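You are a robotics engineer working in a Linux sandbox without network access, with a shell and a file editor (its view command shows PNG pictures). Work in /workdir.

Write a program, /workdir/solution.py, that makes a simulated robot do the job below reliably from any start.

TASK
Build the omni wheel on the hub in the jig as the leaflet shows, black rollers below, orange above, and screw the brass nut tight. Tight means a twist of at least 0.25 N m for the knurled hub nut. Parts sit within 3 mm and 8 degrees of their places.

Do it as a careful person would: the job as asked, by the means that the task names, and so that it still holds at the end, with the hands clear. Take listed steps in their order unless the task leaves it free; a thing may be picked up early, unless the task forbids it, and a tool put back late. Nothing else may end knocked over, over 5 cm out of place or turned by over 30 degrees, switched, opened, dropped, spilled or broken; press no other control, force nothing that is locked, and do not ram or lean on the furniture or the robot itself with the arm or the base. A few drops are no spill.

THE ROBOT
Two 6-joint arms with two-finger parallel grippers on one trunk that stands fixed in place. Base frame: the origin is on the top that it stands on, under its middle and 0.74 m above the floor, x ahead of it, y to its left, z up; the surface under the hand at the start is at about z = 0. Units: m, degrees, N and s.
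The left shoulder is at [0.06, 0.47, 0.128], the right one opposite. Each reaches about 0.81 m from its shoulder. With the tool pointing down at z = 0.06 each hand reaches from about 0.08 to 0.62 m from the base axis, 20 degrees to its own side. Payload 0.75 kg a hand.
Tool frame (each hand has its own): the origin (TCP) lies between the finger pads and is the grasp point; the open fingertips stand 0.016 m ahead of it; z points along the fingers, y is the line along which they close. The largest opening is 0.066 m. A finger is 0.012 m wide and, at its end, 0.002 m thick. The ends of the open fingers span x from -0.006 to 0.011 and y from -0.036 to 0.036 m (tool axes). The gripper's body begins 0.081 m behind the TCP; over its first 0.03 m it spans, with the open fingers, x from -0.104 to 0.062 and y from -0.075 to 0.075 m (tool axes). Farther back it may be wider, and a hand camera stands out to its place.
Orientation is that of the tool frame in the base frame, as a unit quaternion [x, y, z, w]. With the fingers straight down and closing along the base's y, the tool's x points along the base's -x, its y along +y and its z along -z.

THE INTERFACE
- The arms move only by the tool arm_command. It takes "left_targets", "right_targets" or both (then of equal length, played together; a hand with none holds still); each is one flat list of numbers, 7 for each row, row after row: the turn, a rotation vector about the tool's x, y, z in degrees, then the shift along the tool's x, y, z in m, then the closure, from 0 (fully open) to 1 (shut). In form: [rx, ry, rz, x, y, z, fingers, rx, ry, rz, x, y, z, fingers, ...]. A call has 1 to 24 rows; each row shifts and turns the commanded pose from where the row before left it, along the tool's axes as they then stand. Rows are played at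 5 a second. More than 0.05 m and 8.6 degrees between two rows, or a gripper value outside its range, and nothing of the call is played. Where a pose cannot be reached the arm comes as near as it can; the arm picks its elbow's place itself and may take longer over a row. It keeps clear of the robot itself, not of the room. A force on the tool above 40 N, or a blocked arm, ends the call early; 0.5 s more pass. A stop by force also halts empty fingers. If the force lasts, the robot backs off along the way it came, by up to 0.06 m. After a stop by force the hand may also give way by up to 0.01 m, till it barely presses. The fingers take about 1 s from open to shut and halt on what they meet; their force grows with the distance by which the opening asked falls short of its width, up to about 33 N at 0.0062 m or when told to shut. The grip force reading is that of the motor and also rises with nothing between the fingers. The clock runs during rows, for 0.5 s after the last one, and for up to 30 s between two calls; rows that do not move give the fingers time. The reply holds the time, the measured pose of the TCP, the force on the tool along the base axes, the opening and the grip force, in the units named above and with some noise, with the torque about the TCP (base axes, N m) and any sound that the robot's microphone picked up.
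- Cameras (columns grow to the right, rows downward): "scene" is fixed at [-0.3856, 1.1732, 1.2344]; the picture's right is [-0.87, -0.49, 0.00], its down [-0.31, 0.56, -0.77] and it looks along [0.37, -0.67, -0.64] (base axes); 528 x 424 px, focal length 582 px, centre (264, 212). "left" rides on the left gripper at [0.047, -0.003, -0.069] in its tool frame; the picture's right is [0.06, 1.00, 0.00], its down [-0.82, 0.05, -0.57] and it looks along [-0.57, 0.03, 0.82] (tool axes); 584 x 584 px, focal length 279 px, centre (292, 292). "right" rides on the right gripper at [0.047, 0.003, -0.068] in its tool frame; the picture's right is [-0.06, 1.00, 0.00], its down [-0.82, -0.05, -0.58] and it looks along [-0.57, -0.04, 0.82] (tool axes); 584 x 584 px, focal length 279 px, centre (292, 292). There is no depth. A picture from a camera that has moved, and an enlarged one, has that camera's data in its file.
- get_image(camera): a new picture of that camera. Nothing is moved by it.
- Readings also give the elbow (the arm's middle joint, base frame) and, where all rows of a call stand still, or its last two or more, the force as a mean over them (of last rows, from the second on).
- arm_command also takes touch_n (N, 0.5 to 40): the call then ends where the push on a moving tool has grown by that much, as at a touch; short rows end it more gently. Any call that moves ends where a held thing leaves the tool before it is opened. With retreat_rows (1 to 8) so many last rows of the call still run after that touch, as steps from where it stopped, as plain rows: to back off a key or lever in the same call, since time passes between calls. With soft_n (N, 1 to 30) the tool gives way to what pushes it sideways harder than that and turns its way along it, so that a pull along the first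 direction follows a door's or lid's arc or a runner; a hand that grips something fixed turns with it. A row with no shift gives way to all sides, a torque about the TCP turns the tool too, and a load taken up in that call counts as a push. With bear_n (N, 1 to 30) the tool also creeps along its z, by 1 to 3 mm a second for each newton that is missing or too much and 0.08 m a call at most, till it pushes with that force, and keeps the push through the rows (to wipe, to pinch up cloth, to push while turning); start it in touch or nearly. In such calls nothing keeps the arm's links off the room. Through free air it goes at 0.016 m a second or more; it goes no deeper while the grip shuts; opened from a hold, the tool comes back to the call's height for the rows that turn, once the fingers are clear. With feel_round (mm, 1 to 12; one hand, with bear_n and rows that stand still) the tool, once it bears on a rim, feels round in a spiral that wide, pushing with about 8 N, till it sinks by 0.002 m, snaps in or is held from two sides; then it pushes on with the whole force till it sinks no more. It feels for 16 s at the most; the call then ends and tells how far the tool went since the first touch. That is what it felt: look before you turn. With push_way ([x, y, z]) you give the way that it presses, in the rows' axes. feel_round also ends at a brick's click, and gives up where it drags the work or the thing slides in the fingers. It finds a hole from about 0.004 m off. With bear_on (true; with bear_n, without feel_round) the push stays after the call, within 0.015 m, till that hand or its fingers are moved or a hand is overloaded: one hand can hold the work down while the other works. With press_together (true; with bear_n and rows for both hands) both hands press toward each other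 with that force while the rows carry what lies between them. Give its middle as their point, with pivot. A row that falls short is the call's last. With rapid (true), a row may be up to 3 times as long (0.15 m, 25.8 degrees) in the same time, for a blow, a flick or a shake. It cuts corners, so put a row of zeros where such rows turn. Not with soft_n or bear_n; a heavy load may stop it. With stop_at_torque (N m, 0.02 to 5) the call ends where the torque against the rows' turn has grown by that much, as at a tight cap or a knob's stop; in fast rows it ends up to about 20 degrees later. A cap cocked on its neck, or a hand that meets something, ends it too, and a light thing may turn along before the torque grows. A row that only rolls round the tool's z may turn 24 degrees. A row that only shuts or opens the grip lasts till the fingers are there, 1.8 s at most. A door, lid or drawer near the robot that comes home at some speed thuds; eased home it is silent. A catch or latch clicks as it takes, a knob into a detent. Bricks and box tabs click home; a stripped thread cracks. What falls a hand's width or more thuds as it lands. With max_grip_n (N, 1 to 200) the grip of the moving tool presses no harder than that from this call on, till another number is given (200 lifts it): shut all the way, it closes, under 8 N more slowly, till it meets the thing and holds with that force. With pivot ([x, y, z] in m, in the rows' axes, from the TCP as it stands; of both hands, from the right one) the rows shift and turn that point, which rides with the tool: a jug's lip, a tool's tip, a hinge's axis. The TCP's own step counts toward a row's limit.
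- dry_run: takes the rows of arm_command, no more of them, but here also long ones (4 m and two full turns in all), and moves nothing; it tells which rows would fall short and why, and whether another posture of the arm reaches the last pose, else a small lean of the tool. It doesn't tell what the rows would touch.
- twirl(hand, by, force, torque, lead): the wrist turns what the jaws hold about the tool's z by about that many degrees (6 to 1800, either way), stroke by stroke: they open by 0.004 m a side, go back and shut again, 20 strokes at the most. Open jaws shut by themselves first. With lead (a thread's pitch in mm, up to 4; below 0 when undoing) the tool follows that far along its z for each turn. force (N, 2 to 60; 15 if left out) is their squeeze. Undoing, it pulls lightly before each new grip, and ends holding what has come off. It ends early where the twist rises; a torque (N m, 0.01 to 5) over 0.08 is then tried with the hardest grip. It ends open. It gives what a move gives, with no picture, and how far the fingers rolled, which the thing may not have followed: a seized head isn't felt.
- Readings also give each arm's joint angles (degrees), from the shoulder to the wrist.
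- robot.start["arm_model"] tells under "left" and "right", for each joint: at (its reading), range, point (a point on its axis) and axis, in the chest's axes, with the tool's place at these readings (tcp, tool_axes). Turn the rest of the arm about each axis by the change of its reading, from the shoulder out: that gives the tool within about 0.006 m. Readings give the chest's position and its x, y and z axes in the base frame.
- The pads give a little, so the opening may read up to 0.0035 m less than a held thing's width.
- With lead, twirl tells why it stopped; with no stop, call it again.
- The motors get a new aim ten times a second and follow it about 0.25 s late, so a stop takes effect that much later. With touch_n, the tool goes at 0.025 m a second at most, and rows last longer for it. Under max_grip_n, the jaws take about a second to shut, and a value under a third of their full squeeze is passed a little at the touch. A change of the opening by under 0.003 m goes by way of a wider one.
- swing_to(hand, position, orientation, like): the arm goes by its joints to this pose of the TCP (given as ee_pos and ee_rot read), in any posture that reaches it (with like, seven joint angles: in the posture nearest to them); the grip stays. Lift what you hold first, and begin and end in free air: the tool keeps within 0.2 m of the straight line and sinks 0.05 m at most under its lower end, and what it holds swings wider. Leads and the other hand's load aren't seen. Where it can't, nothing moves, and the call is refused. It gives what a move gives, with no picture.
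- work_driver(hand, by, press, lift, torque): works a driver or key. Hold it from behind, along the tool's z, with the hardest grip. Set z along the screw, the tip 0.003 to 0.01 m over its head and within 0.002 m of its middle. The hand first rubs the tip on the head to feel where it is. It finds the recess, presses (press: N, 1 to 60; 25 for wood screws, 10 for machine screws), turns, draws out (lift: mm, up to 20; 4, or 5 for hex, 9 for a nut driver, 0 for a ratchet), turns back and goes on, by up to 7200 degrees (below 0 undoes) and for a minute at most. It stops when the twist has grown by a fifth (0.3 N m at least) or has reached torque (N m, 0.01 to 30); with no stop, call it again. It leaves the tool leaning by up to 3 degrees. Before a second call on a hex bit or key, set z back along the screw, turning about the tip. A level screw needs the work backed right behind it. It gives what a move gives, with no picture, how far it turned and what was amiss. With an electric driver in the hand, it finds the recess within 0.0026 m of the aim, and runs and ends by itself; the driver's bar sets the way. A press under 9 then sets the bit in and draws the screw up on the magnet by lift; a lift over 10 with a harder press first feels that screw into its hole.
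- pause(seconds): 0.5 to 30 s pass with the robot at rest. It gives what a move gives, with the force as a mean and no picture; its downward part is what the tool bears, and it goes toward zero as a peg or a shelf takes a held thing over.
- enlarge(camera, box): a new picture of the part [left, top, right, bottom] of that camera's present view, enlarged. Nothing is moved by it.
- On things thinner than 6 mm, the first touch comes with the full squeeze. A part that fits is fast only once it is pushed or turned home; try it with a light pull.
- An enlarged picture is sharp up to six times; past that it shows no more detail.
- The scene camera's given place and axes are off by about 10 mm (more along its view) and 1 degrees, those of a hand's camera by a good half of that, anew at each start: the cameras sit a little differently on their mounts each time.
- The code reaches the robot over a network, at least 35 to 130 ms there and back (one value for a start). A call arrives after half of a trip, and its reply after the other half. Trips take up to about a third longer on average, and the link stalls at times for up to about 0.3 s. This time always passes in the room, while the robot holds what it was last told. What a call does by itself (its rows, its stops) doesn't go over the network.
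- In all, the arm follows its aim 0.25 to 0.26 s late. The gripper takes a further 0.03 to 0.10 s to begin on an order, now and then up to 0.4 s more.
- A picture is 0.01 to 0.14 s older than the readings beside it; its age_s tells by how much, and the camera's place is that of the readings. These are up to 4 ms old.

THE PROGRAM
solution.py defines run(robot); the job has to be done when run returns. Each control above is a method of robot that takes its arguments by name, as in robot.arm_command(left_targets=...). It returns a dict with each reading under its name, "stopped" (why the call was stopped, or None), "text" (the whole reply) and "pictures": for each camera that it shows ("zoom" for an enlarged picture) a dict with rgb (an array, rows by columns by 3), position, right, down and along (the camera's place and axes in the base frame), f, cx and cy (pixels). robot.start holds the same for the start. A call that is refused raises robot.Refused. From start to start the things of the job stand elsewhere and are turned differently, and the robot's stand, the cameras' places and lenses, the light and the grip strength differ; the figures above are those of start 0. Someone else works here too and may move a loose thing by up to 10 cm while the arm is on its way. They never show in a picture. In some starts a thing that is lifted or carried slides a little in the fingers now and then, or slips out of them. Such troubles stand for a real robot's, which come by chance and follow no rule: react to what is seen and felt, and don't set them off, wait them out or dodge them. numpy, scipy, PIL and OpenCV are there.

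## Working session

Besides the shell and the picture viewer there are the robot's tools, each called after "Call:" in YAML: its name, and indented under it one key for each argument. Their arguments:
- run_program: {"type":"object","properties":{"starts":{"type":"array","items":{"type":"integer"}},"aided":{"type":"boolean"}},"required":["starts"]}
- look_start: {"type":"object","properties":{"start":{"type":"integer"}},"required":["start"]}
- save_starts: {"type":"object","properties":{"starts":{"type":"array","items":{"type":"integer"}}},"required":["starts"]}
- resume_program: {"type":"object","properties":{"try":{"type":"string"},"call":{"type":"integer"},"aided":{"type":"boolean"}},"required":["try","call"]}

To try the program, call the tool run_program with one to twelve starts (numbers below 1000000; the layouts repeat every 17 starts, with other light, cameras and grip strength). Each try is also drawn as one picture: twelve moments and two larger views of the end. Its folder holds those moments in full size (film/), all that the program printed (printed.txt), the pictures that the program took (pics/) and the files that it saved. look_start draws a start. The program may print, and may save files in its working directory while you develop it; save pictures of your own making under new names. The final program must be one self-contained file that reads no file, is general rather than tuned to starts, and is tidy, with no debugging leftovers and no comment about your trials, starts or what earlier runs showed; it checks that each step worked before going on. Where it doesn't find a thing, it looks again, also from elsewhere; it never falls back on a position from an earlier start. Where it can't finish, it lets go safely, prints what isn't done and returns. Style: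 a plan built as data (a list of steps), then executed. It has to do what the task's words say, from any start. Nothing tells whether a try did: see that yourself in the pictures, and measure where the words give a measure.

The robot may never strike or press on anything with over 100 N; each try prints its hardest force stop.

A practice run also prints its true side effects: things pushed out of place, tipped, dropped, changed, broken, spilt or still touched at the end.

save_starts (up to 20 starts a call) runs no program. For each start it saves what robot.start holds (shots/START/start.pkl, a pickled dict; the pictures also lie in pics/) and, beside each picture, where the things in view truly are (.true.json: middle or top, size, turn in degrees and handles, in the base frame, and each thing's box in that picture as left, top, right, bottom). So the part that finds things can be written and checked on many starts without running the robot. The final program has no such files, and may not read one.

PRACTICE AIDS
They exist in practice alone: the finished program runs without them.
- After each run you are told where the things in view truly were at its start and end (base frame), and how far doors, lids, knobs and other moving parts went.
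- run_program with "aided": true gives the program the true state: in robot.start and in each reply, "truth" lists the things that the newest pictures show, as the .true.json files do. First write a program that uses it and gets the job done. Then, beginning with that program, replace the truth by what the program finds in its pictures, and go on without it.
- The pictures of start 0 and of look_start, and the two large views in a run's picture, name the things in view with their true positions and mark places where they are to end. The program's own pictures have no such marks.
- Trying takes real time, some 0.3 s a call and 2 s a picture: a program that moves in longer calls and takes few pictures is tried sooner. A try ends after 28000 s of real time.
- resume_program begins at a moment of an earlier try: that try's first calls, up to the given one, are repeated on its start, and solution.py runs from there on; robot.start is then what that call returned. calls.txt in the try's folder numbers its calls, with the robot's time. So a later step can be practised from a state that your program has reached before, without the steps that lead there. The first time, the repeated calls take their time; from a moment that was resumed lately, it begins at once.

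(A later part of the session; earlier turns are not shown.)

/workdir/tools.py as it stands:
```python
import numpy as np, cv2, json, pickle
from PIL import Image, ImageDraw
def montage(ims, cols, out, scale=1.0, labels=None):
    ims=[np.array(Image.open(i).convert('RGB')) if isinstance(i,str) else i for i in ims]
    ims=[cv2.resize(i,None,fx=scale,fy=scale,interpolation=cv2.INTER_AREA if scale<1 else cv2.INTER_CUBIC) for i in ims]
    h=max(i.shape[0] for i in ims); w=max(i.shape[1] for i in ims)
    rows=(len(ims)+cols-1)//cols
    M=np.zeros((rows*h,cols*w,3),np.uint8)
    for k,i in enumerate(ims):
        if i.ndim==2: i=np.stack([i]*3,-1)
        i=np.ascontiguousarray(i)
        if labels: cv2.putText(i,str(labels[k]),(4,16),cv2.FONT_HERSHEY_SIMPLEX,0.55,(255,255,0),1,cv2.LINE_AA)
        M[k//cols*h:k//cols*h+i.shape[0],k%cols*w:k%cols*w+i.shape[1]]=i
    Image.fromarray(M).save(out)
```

View /workdir/tmp/m1.png

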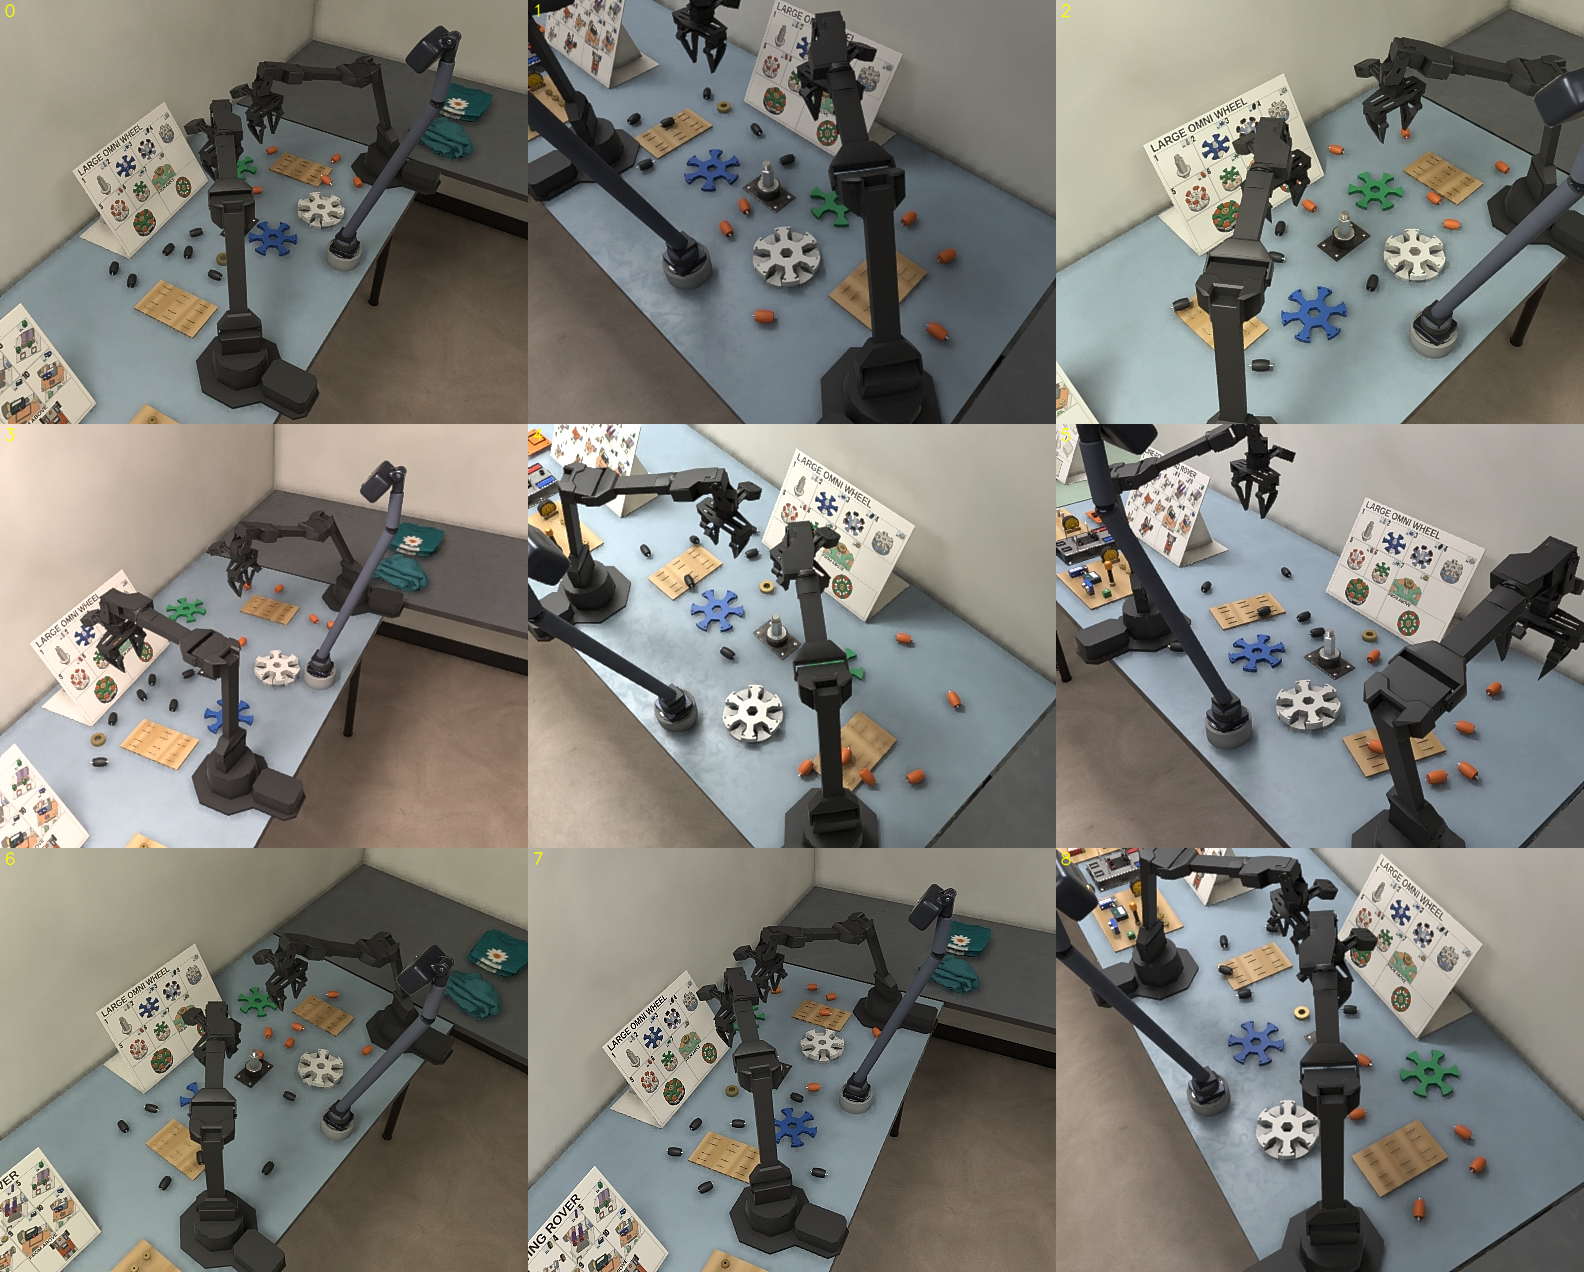

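View /workdir/tmp/m2.png

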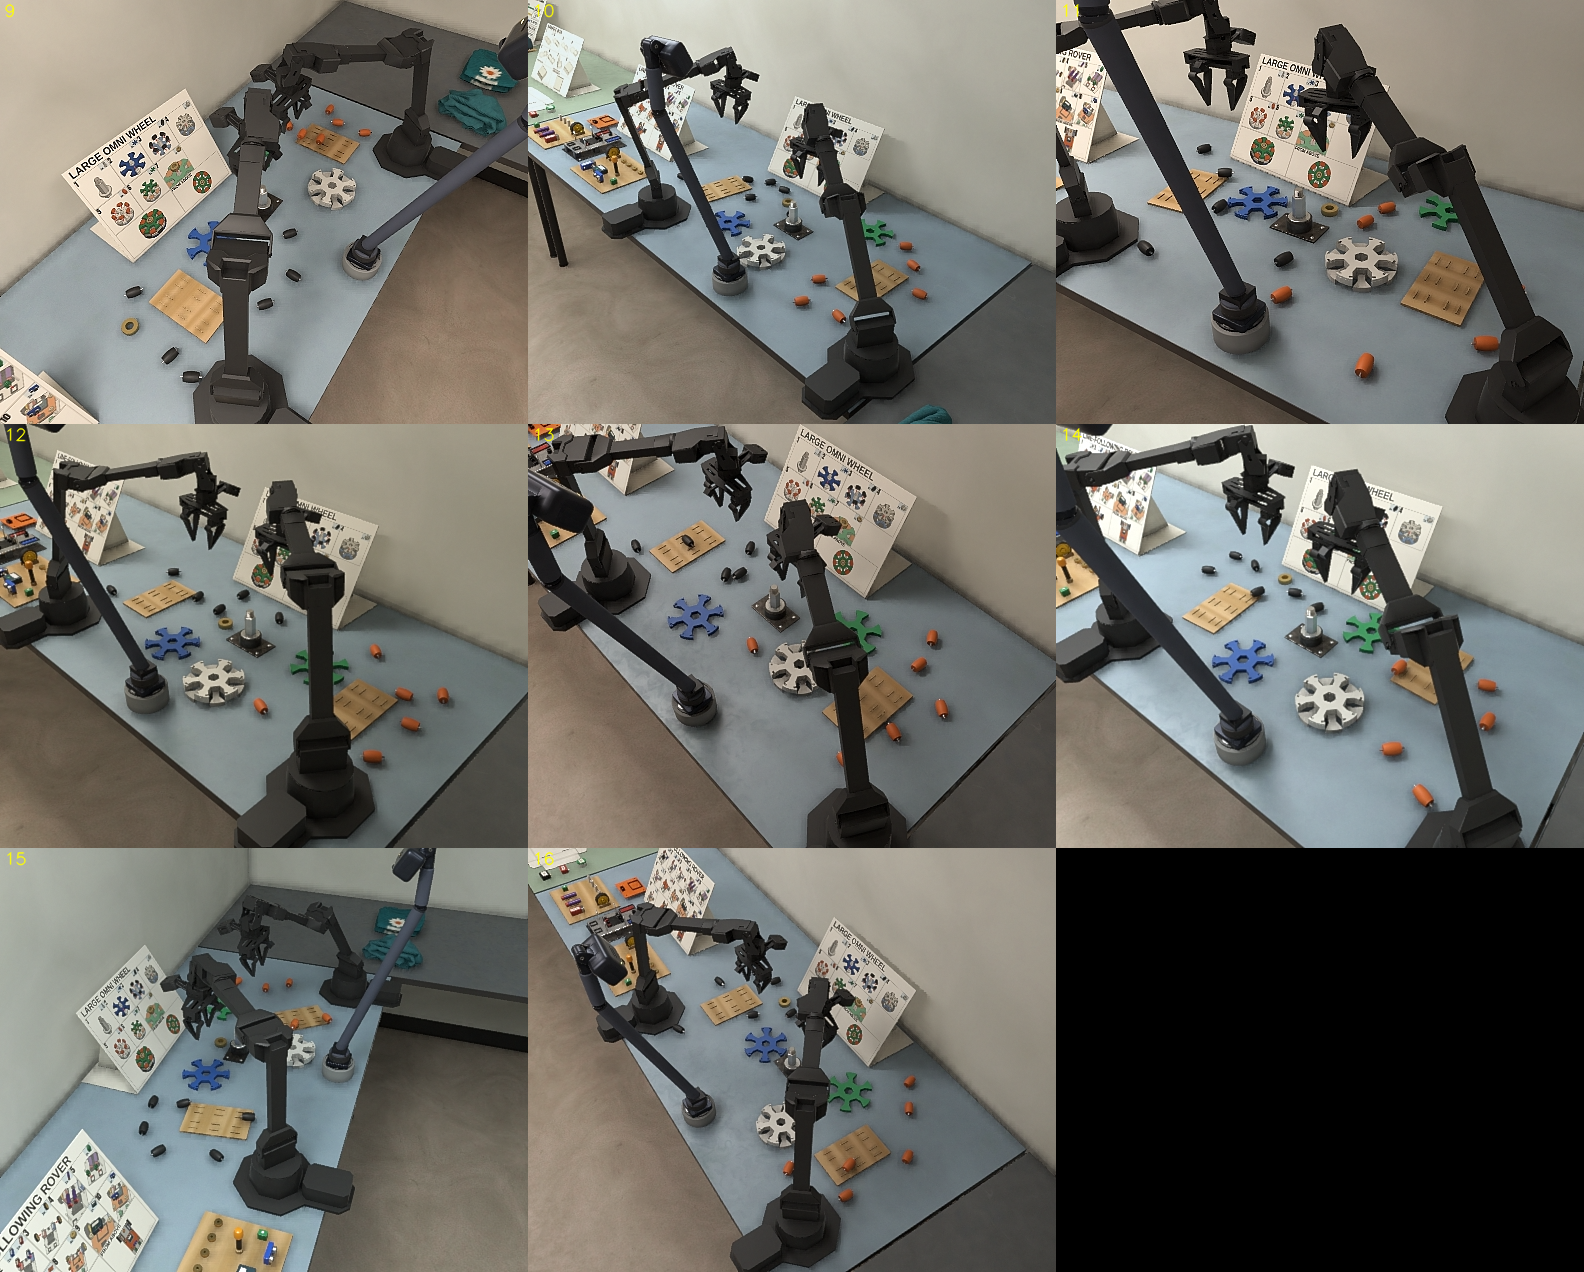

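```bash
cd /workdir; cat > solution.py <<'EOF'
import numpy as np, pickle, time
from scipy.spatial.transform import Rotation as Ro
def down(yaw=0, lean=0):
    R=np.diag([-1.,1,-1])
    return Ro.from_euler('z',yaw,degrees=True).as_matrix()@Ro.from_euler('y',lean,degrees=True).as_matrix()@R
def run(robot):
    print([m for m in dir(robot) if not m.startswith('_')])
    r=robot.enlarge(camera='left',box=[70,300,500,584]); print(r['text']); print({k:v for k,v in r['pictures']['zoom'].items() if k!='rgb'}, r['pictures']['zoom']['rgb'].shape)
    r=robot.enlarge(camera='left',box=[140,100,290,220]); print({k:v for k,v in r['pictures']['zoom'].items() if k!='rgb'}, r['pictures']['zoom']['rgb'].shape)
    r=robot.enlarge(camera='scene',box=[60,95,220,265]); print({k:v for k,v in r['pictures']['zoom'].items() if k!='rgb'}, r['pictures']['zoom']['rgb'].shape)
    r=robot.arm_command(left_targets=[0,0,0,0,0,0,0]*2); print(r['text']); print(r.keys(), r['pictures'].keys())
    r=robot.arm_command(left_targets=[0,0,0,0,0,0,0]*2); print(r['left_ee_pos'],r['left_ee_rot'])
    r=robot.arm_command(left_targets=[0,0,0,0,0.02,0,0]*2); print(r['left_ee_pos'],r['left_ee_rot'])
    r=robot.arm_command(left_targets=[0,0,0,0,-0.02,0,0]*2); print(r['left_ee_pos'],r['left_ee_rot'])
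    r=robot.arm_command(left_targets=[0,0,0,0,0,0.02,0]*2); print(r['left_ee_pos'],r['left_ee_rot'])
    r=robot.arm_command(left_targets=[0,0,0,0,0,-0.02,0]*2); print(r['left_ee_pos'],r['left_ee_rot'])
    r=robot.dry_run(left_targets=[0,0,0,0,0,0.2,0, 0,0,0,-0.6,0,0,0]); print(r)
    r=robot.swing_to(hand='right',position=[0.3,-0.35,0.25],orientation=list(Ro.from_matrix(down(0)).as_quat())); print(r['text'])
    r=robot.swing_to(hand='left',position=[0.38,0.08,0.22],orientation=list(Ro.from_matrix(down(0,-25)).as_quat())); print(r['text'])
    r=robot.get_image(camera='left'); print(r['text'])
    r=robot.enlarge(camera='left',box=[100,0,480,380])
    r=robot.get_image(camera='scene')
    r=robot.enlarge(camera='scene',box=[60,95,220,265])
EOF
```

```text
(no output)
```

Call:
run_program:
  starts: [0]
  aided: true

```text
start 0: the program ran to its end; ended at 11 s after 16 calls; force stops 0; side effects: none; picture: runs/003_start0/film.png
truly, at the start (base frame, m): slotted plate middle [0.216, 0.035, 0.006], turned 178.0 degrees; middle plate middle [0.145, -0.148, 0.015], turned -167.0 degrees; cover plate middle [0.503, -0.209, 0.006], turned 76.0 degrees; wheel roller middle [0.395, 0.22, 0.013], turned -65.0 degrees; wheel roller middle [0.278, 0.254, 0.013], turned -179.0 degrees; wheel roller middle [0.536, 0.38, 0.013], turned 121.0 degrees; wheel roller middle [0.451, 0.239, 0.013], turned -84.0 degrees; wheel roller middle [0.463, 0.391, 0.013], turned -61.0 degrees; wheel roller middle [0.424, 0.139, 0.013], turned -125.0 degrees; wheel roller middle [0.224, -0.432, 0.013], turned 86.0 degrees; wheel roller middle [0.458, -0.048, 0.013], turned -33.0 degrees; wheel roller middle [0.373, -0.13, 0.013], turned -138.0 degrees; wheel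 roller middle [0.198, -0.298, 0.016], turned 170.0 degrees; wheel roller middle [0.442, -0.356, 0.013], turned 62.0 degrees; wheel roller middle [0.102, -0.344, 0.013], turned -47.0 degrees; knurled hub nut middle [0.294, 0.186, 0.007], turned -85.0 degrees
truly, at the end (base frame, m): slotted plate middle [0.216, 0.035, 0.006], turned 178.0 degrees; middle plate middle [0.145, -0.148, 0.015], turned -167.0 degrees; cover plate middle [0.503, -0.209, 0.006], turned 76.0 degrees; wheel roller middle [0.395, 0.22, 0.013], turned -65.0 degrees; wheel roller middle [0.278, 0.254, 0.013], turned -179.0 degrees; wheel roller middle [0.536, 0.38, 0.013], turned 121.0 degrees; wheel roller middle [0.451, 0.239, 0.013], turned -84.0 degrees; wheel roller middle [0.463, 0.391, 0.013], turned -61.0 degrees; wheel roller middle [0.424, 0.139, 0.013], turned -125.0 degrees; wheel roller middle [0.224, -0.432, 0.013], turned 86.0 degrees; wheel roller middle [0.458, -0.048, 0.013], turned -33.0 degrees; wheel roller middle [0.373, -0.13, 0.013], turned -138.0 degrees; wheel roller middle [0.198, -0.298, 0.016], turned 170.0 degrees; wheel roller middle [0.442, -0.356, 0.013], turned 62.0 degrees; wheel roller middle [0.102, -0.344, 0.013], turned -47.0 degrees; knurled hub nut middle [0.294, 0.186, 0.007], turned -85.0 degrees
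0, 'tilt': 0, 'foot_top_z': [0.0, 0.025]}, {'name': 'wheel roller', 'centre': [0.224, -0.432, 0.013], 'size': [0.05, 0.025, 0.025], 'yaw': 86.0, 'tilt': 0, 'foot_top_z': [0.0, 0.025]}, {'name': 'wheel roller', 'centre': [0.458, -0.048, 0.013], 'size': [0.05, 0.025, 0.025], 'yaw': -33.0, 'tilt': 0, 'foot_top_z': [0.0, 0.025]}, {'name': 'wheel roller', 'centre': [0.373, -0.13, 0.013], 'size': [0.05, 0.025, 0.025], 'yaw': -138.0, 'tilt': 0, 'foot_top_z': [0.0, 0.025]}, {'name': 'wheel roller', 'centre': [0.198, -0.298, 0.016], 'size': [0.05, 0.025, 0.025], 'yaw': 170.0, 'tilt': 22, 'foot_top_z': [-0.006, 0.038]}, {'name': 'wheel roller', 'centre': [0.442, -0.356, 0.013], 'size': [0.05, 0.025, 0.025], 'yaw': 62.0, 'tilt': 0, 'foot_top_z': [0.0, 0.025]}, {'name': 'wheel roller', 'centre': [0.102, -0.344, 0.013], 'size': [0.05, 0.025, 0.025], 'yaw': -47.0, 'tilt': 0, 'foot_top_z': [0.0, 0.025]}, {'name': 'knurled hub nut', 'centre': [0.294, 0.186, 0.007], 'size': [0.042, 0.042, 0.014], 'yaw': -85.0, 'tilt': 0, 'foot_top_z': [0.0, 0.014]}], 'pictures': {}}
time_s: 8.7
left_ee_pos: [0.3333, 0.1088, 0.2552]
left_ee_rot: [0.003, 1.0, 0.006, -0.003]
left_contact_force: [-9.5, 12.4, -7.9]
left_torque: [-0.28, -0.04, -0.05]
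left_opening: 0.0658
left_gripper_force: 0.1
left_joint angles: [52.9, 21.2, 0.0, 55.6, -0.1, 104.1, 52.4]
left_elbow: [0.1596, 0.3381, 0.3849]
right_ee_pos: [0.3008, -0.3487, 0.2461]
right_ee_rot: [0.0, 1.0, -0.004, -0.009]
right_contact_force: [9.0, 4.8, 6.1]
right_torque: [-0.03, 0.26, -0.02]
right_opening: 0.066
right_gripper_force: 0.0
right_joint angles: [26.7, -16.1, 0.0, 103.6, 0.0, 93.6, 26.6]
right_elbow: [0.0389, -0.4799, 0.4283]
chest position: [-0.0001, 0.0001, 0.1282]
chest axes: [[1.0, 0.0, 0.0], [0.0, 1.0, 0.0], [0.0, 0.0, 1.0]]
time_s: 10.1
left_ee_pos: [0.38, 0.0787, 0.2031]
left_ee_rot: [0.002, 0.979, 0.014, 0.203]
left_contact_force: [10.5, -16.7, 4.5]
left_torque: [0.07, 0.22, 0.06]
left_opening: 0.0658
left_gripper_force: 0.2
left_joint angles: [58.7, 21.2, 0.0, 68.7, -21.0, 79.5, 60.4]
left_elbow: [0.145, 0.3273, 0.3863]
right_ee_pos: [0.3007, -0.3488, 0.2457]
right_ee_rot: [0.0, 1.0, -0.004, -0.009]
right_contact_force: [8.6, 4.1, 5.4]
right_torque: [-0.04, 0.28, -0.04]
right_opening: 0.066
right_gripper_force: 0.1
right_joint angles: [26.7, -16.1, 0.0, 103.7, 0.0, 93.6, 26.6]
right_elbow: [0.0389, -0.4799, 0.4283]
chest position: [-0.0001, 0.0001, 0.1282]
chest axes: [[1.0, 0.0, 0.0], [0.0, 1.0, 0.0], [0.0, 0.0, 1.0]]
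taken
```

```bash
cd /workdir; ls runs/003_start0 runs/003_start0/*/; cat runs/003_start0/calls.txt; cut -c1-600 runs/003_start0/printed.txt | grep -v -E "^(right_|chest|left_(torque|elbow|grip|open))" | head -60
```

```text
runs/003_start0:
calls.txt
film
film.png
pics
printed.txt
solution.py

runs/003_start0/film/:
00_0s.png
01_0s.png
02_6s.png
03_6s.png
04_6s.png
05_6s.png
06_10s.png
07_10s.png
08_10s.png
09_10s.png
10_11s.png
11_11s.png

runs/003_start0/pics/:
000_left.json
000_left.png
000_right.json
000_right.png
000_scene.json
000_scene.png
001_zoom.json
001_zoom.png
002_zoom.json
002_zoom.png
003_zoom.json
003_zoom.png
014_left.json
014_left.png
015_zoom.json
015_zoom.png
016_scene.json
016_scene.png
017_zoom.json
017_zoom.png
1 0.1 s enlarge
2 0.3 s enlarge
3 0.5 s enlarge
4 1.5 s arm_command
5 2.6 s arm_command
6 3.6 s arm_command
7 4.7 s arm_command
8 5.7 s arm_command
9 6.8 s arm_command
10 7.0 s dry_run
11 8.7 s swing_to
12 10.1 s swing_to
13 10.2 s get_image
14 10.3 s enlarge
15 10.5 s get_image
16 10.7 s enlarge
['Refused', 'start']
1.36 times; it has an f, cx and cy of its own
{'position': array([0.2888, 0.1037, 0.3238]), 'right': array([-0.0543,  0.9984,  0.0157]), 'down': array([0.8219, 0.0358, 0.5686]), 'along': array([ 0.5671,  0.0438, -0.8224]), 'f': 379.0, 'cx': 301.5, 'cy': 187.4, 'age_s': 0.015} (584, 584, 3)
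{'position': array([0.2888, 0.1037, 0.3238]), 'right': array([-0.0543,  0.9984,  0.0159]), 'down': array([0.822 , 0.0357, 0.5684]), 'along': array([ 0.567 ,  0.0439, -0.8225]), 'f': 1086.6, 'cx': 591.8, 'cy': 805.9, 'age_s': 0.018} (584, 584, 3)
{'position': array([-0.3856,  1.1732,  1.2344]), 'right': array([-0.8738, -0.4863,  0.    ]), 'down': array([-0.3107,  0.5584, -0.7692]), 'along': array([ 0.3741, -0.6721, -0.639 ]), 'f': 1452.7, 'cx': 573.3, 'cy': 291.8, 'age_s': 0.063} (424, 528, 3)
time_s: 1.5
left_ee_pos: [0.3359, 0.1073, 0.2542]
left_ee_rot: [0.003, 1.0, 0.007, -0.005]
left_contact_force: [-1.3, 3.0, -1.7]
left_mean force: [-1.61, 1.75, -1.57]
left_joint angles: [52.8, 22.0, 0.0, 54.4, 0.0, 104.6, 52.4]
left joints allow a turn about the tool's z of: [220.0, -120.0]
dict_keys(['stopped', 'text', 'time_s', 'left_ee_pos', 'left_ee_rot', 'left_contact_force', 'left_mean force', 'left_torque', 'left_opening', 'left_gripper_force', 'left_joint angles', 'left_elbow', 'right_ee_pos', 'right_ee_rot', 'right_contact_force', 'right_mean force', 'right_torque', 'right_opening', 'right_gripper_force', 'right_joint angles', 'right_elbow', "left joints allow a turn about the tool's z of", 'chest position', 'chest axes', 'truth', 'pictures']) dict_keys([])
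[0.3359, 0.1073, 0.2542] [0.003, 1.0, 0.008, -0.005]
[0.3376, 0.1452, 0.2503] [0.001, 1.0, 0.012, -0.01]
[0.3351, 0.1097, 0.2563] [0.005, 1.0, 0.006, -0.004]
[0.3363, 0.1065, 0.2085] [0.004, 1.0, 0.014, -0.01]
[0.3334, 0.1089, 0.2545] [0.003, 1.0, 0.006, -0.003]
{'stopped': None, 'text': 'left hand would fall short: row 2 (row 2: the arm is stretched; short by 0.409 m and 0.0 degrees; no clear posture reaches the last pose from here)', 'left hand would fall short': 'row 2 (row 2: the arm is stretched; short by 0.409 m and 0.0 degrees; no clear posture reaches the last pose from here)', 'truth': [{'name': 'slotted plate', 'centre': [0.216, 0.035, 0.006], 'size': [0.141, 0.147, 0.012], 'yaw': 178.0, 'tilt': 0, 'foot_top_z': [0.0, 0.012]}, {'name': 'middle plate', 'centre': [0.145, -0.148, 0.015], 'size': [0.147, 0.147, 0.03], 'yaw': -167.0, 'tilt': 0, '
time_s: 8.7
left_ee_pos: [0.3333, 0.1088, 0.2552]
left_ee_rot: [0.003, 1.0, 0.006, -0.003]
left_contact_force: [-9.5, 12.4, -7.9]
left_joint angles: [52.9, 21.2, 0.0, 55.6, -0.1, 104.1, 52.4]
time_s: 10.1
left_ee_pos: [0.38, 0.0787, 0.2031]
left_ee_rot: [0.002, 0.979, 0.014, 0.203]
left_contact_force: [10.5, -16.7, 4.5]
left_joint angles: [58.7, 21.2, 0.0, 68.7, -21.0, 79.5, 60.4]
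taken
```

```bash
cd /workdir; python3 -c "
from tools import *
d='runs/003_start0/pics/'
montage([d+'001_zoom.png',d+'002_zoom.png',d+'003_zoom.png',d+'014_left.png',d+'015_zoom.png',d+'017_zoom.png'],3,'tmp/m1.png')"
```

```text
(no output)
```

View /workdir/tmp/m1.png

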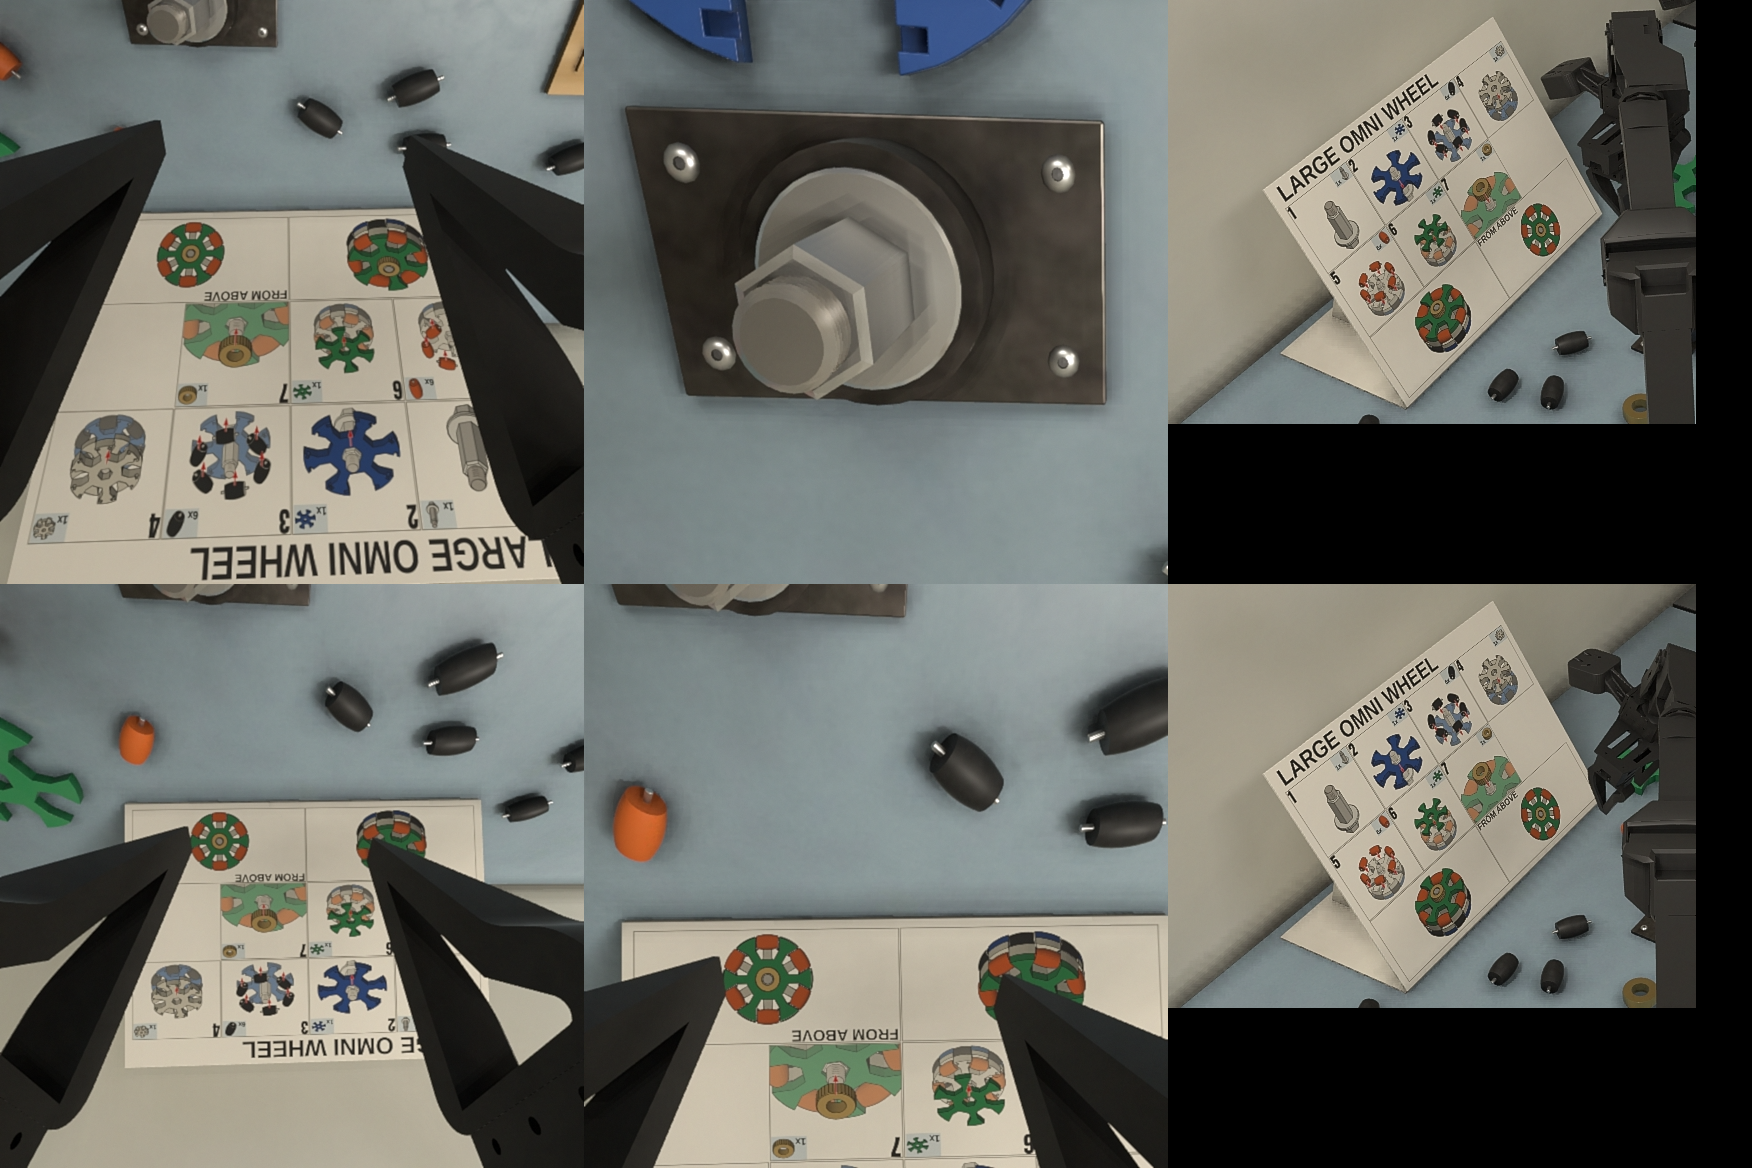

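```bash
cd /workdir; cat > xlib.py <<'EOF'
import numpy as np, pickle, time
from scipy.spatial.transform import Rotation as Ro
def Rz(a): return Ro.from_euler('z',a,degrees=True).as_matrix()
def Ry(a): return Ro.from_euler('y',a,degrees=True).as_matrix()
def Rx(a): return Ro.from_euler('x',a,degrees=True).as_matrix()
def down(yaw=0, lean=0):
    return Rz(yaw)@Ry(lean)@np.diag([-1.,1,-1])
class X:
    def __init__(s,robot):
        s.robot=robot; s.r=robot.start; s.grip={'left':0,'right':0}; s.log=[]
    def call(s,name,**k):
        r=getattr(s.robot,name)(**k)
        if 'left_ee_pos' in r: s.r=r
        s.log.append((name,k,{a:b for a,b in r.items() if a not in('pictures','text')},{c:{a:b for a,b in p.items() if a!='rgb'} for c,p in r['pictures'].items()}))
        return r
    def pose(s,h): return np.array(s.r[h+'_ee_pos']), Ro.from_quat(s.r[h+'_ee_rot']).as_matrix()
    def swing(s,h,p,R): return s.call('swing_to',hand=h,position=list(map(float,p)),orientation=list(Ro.from_matrix(R).as_quat()))
    def move(s,h,p,R,step=0.03,grip=None,**k):
        p0,R0=s.pose(h)
        if grip is not None: s.grip[h]=grip
        rv=Ro.from_matrix(R0.T@R).as_rotvec(degrees=True); d=np.array(p)-p0
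        n=int(max(1,np.ceil(np.linalg.norm(d)/step),np.ceil(np.linalg.norm(rv)/8)))
        rows=[];Rc=R0
        for i in range(n):
            rows+=list(rv/n)+list(Rc.T@d/n)+[s.grip[h]]
            Rc=Rc@Ro.from_rotvec(rv/n,degrees=True).as_matrix()
        return s.call('arm_command',**{h+'_targets':[float(v) for v in rows]},**k)
    def shot(s,h,pt=None,rad=None):
        if pt is None: return s.call('get_image',camera=h)['pictures'][h]
        p,R=s.pose(h)
        c=s.robot.start['pictures'][h]; p0=np.array(s.robot.start[h+'_ee_pos']); R0=Ro.from_quat(s.robot.start[h+'_ee_rot']).as_matrix()
        Rc=R@R0.T@np.array([c['right'],c['down'],c['along']]).T; pc=p+R@R0.T@(c['position']-p0)
        v=Rc.T@(np.array(pt)-pc); u=v[:2]/v[2]*c['f']+292; w=min(292,rad/v[2]*c['f'])
        u=np.clip(u,w,584-w)
        return s.call('enlarge',camera=h,box=[float(u[0]-w),float(u[1]-w),float(u[0]+w),float(u[1]+w)])['pictures']['zoom']
    def view(s,h,pt,yaw,lean,dist,off=0):
        "put the camera dist from pt, looking off degrees (toward the fingers) from the tool's z"
        R=down(yaw,lean); d=R@np.array([-np.sin(np.radians(off)),0,np.cos(np.radians(off))])
        p=np.array(pt)-dist*d-R@np.array([0.047,0,-0.069])
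        s.swing(h,p,R); s.move(h,p,R)
    def save(s): pickle.dump(s.log,open('log.pkl','wb'))
EOF
cat > exp.py <<'EOF'
def run(robot):
    x=X(robot)
    x.swing('right',[0.3,-0.4,0.25],down(0))
    B=[0.216,0.035,0.012]; H=[0.335,0.04,0.05]; N=[0.294,0.186,0.007]; K=[0.278,0.254,0.013]
    x.view('left',B,-40,10,0.22,10); x.shot('left',B,0.095)
    x.view('left',B,-40,-20,0.2,15); x.shot('left',B,0.09)
    x.view('left',H,-20,10,0.2,10); x.shot('left',H,0.06)
    x.view('left',H,-70,-45,0.22,15); x.shot('left',H,0.08)
    x.view('left',N,-20,10,0.15,10); x.shot('left',N,0.03)
    x.view('left',N,-20,-40,0.2,15); x.shot('left',N,0.035)
    x.view('left',K,0,10,0.15,10); x.shot('left',K,0.035)
    x.swing('left',[0.3,0.4,0.25],down(0))
    M=[0.145,-0.148,0.03]; C=[0.503,-0.209,0.012]
    x.view('right',M,60,10,0.22,10); x.shot('right',M,0.095)
    x.view('right',M,80,-30,0.2,15); x.shot('right',M,0.09)
    x.view('right',C,20,10,0.22,10); x.shot('right',C,0.095)
    x.view('right',C,20,-35,0.2,15); x.shot('right',C,0.09)
    x.view('right',[0.29,-0.3,0],20,-30,0.25,15); x.shot('right',[0.29,-0.3,0],0.13)
    x.save()
EOF
cat xlib.py exp.py > solution.py
```

```text
(no output)
```

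Call:
run_program:
  starts: [0]
  aided: true

```text
start 0: the program crashed; ended at 7 s after 8 calls; force stops 0; side effects: none; picture: runs/004_start0/film.png
truly, at the start (base frame, m): slotted plate middle [0.216, 0.035, 0.006], turned 178.0 degrees; middle plate middle [0.145, -0.148, 0.015], turned -167.0 degrees; cover plate middle [0.503, -0.209, 0.006], turned 76.0 degrees; wheel roller middle [0.395, 0.22, 0.013], turned -65.0 degrees; wheel roller middle [0.278, 0.254, 0.013], turned -179.0 degrees; wheel roller middle [0.536, 0.38, 0.013], turned 121.0 degrees; wheel roller middle [0.451, 0.239, 0.013], turned -84.0 degrees; wheel roller middle [0.463, 0.391, 0.013], turned -61.0 degrees; wheel roller middle [0.424, 0.139, 0.013], turned -125.0 degrees; wheel roller middle [0.224, -0.432, 0.013], turned 86.0 degrees; wheel roller middle [0.458, -0.048, 0.013], turned -33.0 degrees; wheel roller middle [0.373, -0.13, 0.013], turned -138.0 degrees; wheel roller middle [0.198, -0.298, 0.016], turned 170.0 degrees; wheel roller middle [0.442, -0.356, 0.013], turned 62.0 degrees; wheel roller middle [0.102, -0.344, 0.013], turned -47.0 degrees; knurled hub nut middle [0.294, 0.186, 0.007], turned -85.0 degrees
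truly, at the end (base frame, m): slotted plate middle [0.216, 0.035, 0.006], turned 178.0 degrees; middle plate middle [0.145, -0.148, 0.015], turned -167.0 degrees; cover plate middle [0.503, -0.209, 0.006], turned 76.0 degrees; wheel roller middle [0.395, 0.22, 0.013], turned -65.0 degrees; wheel roller middle [0.278, 0.254, 0.013], turned -179.0 degrees; wheel roller middle [0.536, 0.38, 0.013], turned 121.0 degrees; wheel roller middle [0.451, 0.239, 0.013], turned -84.0 degrees; wheel roller middle [0.463, 0.391, 0.013], turned -61.0 degrees; wheel roller middle [0.424, 0.139, 0.013], turned -125.0 degrees; wheel roller middle [0.224, -0.432, 0.013], turned 86.0 degrees; wheel roller middle [0.458, -0.048, 0.013], turned -33.0 degrees; wheel roller middle [0.373, -0.13, 0.013], turned -138.0 degrees; wheel roller middle [0.198, -0.298, 0.016], turned 170.0 degrees; wheel roller middle [0.442, -0.356, 0.013], turned 62.0 degrees; wheel roller middle [0.102, -0.344, 0.013], turned -47.0 degrees; knurled hub nut middle [0.294, 0.186, 0.007], turned -85.0 degrees
Traceback (most recent call last):
  File "solution.py", line 48, in run
    x.view('left',H,-20,10,0.2,10); x.shot('left',H,0.06)
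    ~~~~~~^^^^^^^^^^^^^^^^^^^^^^^^
  File "solution.py", line 40, in view
    s.swing(h,p,R); s.move(h,p,R)
    ~~~~~~~^^^^^^^
  File "solution.py", line 17, in swing
    def swing(s,h,p,R): return s.call('swing_to',hand=h,position=list(map(float,p)),orientation=list(Ro.from_matrix(R).as_quat()))
                               ~~~~~~^^^^^^^^^^^^^^^^^^^^^^^^^^^^^^^^^^^^^^^^^^^^^^^^^^^^^^^^^^^^^^^^^^^^^^^^^^^^^^^^^^^^^^^^^^^^^
  File "solution.py", line 12, in call
    r=getattr(s.robot,name)(**k)
Refused: it found no way there; nothing moved
```

```bash
cd /workdir; cat > exp.py <<'EOF'
def run(robot):
    x=X(robot)
    x.swing('right',[0.3,-0.4,0.25],down(0))
    B=[0.216,0.035,0.012]; H=[0.335,0.04,0.05]; N=[0.294,0.186,0.007]; K=[0.278,0.254,0.013]
    def v(h,P,yaw,lean,dist,off,rad):
        try:
            x.view(h,P,yaw,lean,dist,off); x.shot(h,P,rad)
        except robot.Refused as e: print('refused',h,P,yaw,lean,e)
    v('left',B,-60,0,0.22,0,0.095)
    v('left',B,-60,-25,0.2,15,0.09)
    v('left',H,-55,0,0.2,0,0.06)
    v('left',H,-60,-45,0.22,15,0.08)
    v('left',N,-40,0,0.15,0,0.03)
    v('left',N,-40,-40,0.2,15,0.035)
    v('left',K,-40,0,0.15,0,0.035)
    x.swing('left',[0.3,0.4,0.25],down(0))
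    M=[0.145,-0.148,0.03]; C=[0.503,-0.209,0.012]
    v('right',M,75,0,0.22,0,0.095)
    v('right',M,80,-30,0.2,15,0.09)
    v('right',C,30,0,0.22,0,0.095)
    v('right',C,30,-35,0.2,15,0.09)
    v('right',[0.29,-0.3,0],30,-20,0.25,15,0.13)
    x.save()
EOF
cat xlib.py exp.py > solution.py
```

```text
(no output)
```

Call:
run_program:
  starts: [0]
  aided: true

```text
start 0: the program ran to its end; ended at 37 s after 36 calls; force stops 0; side effects: none; picture: runs/005_start0/film.png
truly, at the start (base frame, m): slotted plate middle [0.216, 0.035, 0.006], turned 178.0 degrees; middle plate middle [0.145, -0.148, 0.015], turned -167.0 degrees; cover plate middle [0.503, -0.209, 0.006], turned 76.0 degrees; wheel roller middle [0.395, 0.22, 0.013], turned -65.0 degrees; wheel roller middle [0.278, 0.254, 0.013], turned -179.0 degrees; wheel roller middle [0.536, 0.38, 0.013], turned 121.0 degrees; wheel roller middle [0.451, 0.239, 0.013], turned -84.0 degrees; wheel roller middle [0.463, 0.391, 0.013], turned -61.0 degrees; wheel roller middle [0.424, 0.139, 0.013], turned -125.0 degrees; wheel roller middle [0.224, -0.432, 0.013], turned 86.0 degrees; wheel roller middle [0.458, -0.048, 0.013], turned -33.0 degrees; wheel roller middle [0.373, -0.13, 0.013], turned -138.0 degrees; wheel roller middle [0.198, -0.298, 0.016], turned 170.0 degrees; wheel roller middle [0.442, -0.356, 0.013], turned 62.0 degrees; wheel roller middle [0.102, -0.344, 0.013], turned -47.0 degrees; knurled hub nut middle [0.294, 0.186, 0.007], turned -85.0 degrees
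truly, at the end (base frame, m): slotted plate middle [0.216, 0.035, 0.006], turned 178.0 degrees; middle plate middle [0.145, -0.148, 0.015], turned -167.0 degrees; cover plate middle [0.503, -0.209, 0.006], turned 76.0 degrees; wheel roller middle [0.395, 0.22, 0.013], turned -65.0 degrees; wheel roller middle [0.278, 0.254, 0.013], turned -179.0 degrees; wheel roller middle [0.536, 0.38, 0.013], turned 121.0 degrees; wheel roller middle [0.451, 0.239, 0.013], turned -84.0 degrees; wheel roller middle [0.463, 0.391, 0.013], turned -61.0 degrees; wheel roller middle [0.424, 0.139, 0.013], turned -125.0 degrees; wheel roller middle [0.224, -0.432, 0.013], turned 86.0 degrees; wheel roller middle [0.458, -0.048, 0.013], turned -33.0 degrees; wheel roller middle [0.373, -0.13, 0.013], turned -138.0 degrees; wheel roller middle [0.198, -0.298, 0.016], turned 170.0 degrees; wheel roller middle [0.442, -0.356, 0.013], turned 62.0 degrees; wheel roller middle [0.102, -0.344, 0.013], turned -47.0 degrees; knurled hub nut middle [0.294, 0.186, 0.007], turned -85.0 degrees
refused left [0.335, 0.04, 0.05] -55 0 it found no way there; nothing moved
```

```bash
cd /workdir; ls runs/005_start0 runs/005_start0/pics | grep -v json; python3 -c "
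from tools import *
import glob
f=sorted(glob.glob('runs/005_start0/pics/*zoom.png'))
montage(f[:6],3,'tmp/m1.png',labels=[a[-12:] for a in f[:6]]);montage(f[6:],3,'tmp/m2.png',labels=[a[-12:] for a in f[6:]])"
```

```text
runs/005_start0:
calls.txt
film
film.png
log.pkl
pics
printed.txt
solution.py

runs/005_start0/pics:
000_left.png
000_right.png
000_scene.png
004_zoom.png
008_zoom.png
012_zoom.png
016_zoom.png
019_zoom.png
023_zoom.png
028_zoom.png
031_zoom.png
035_zoom.png
038_zoom.png
042_zoom.png
```

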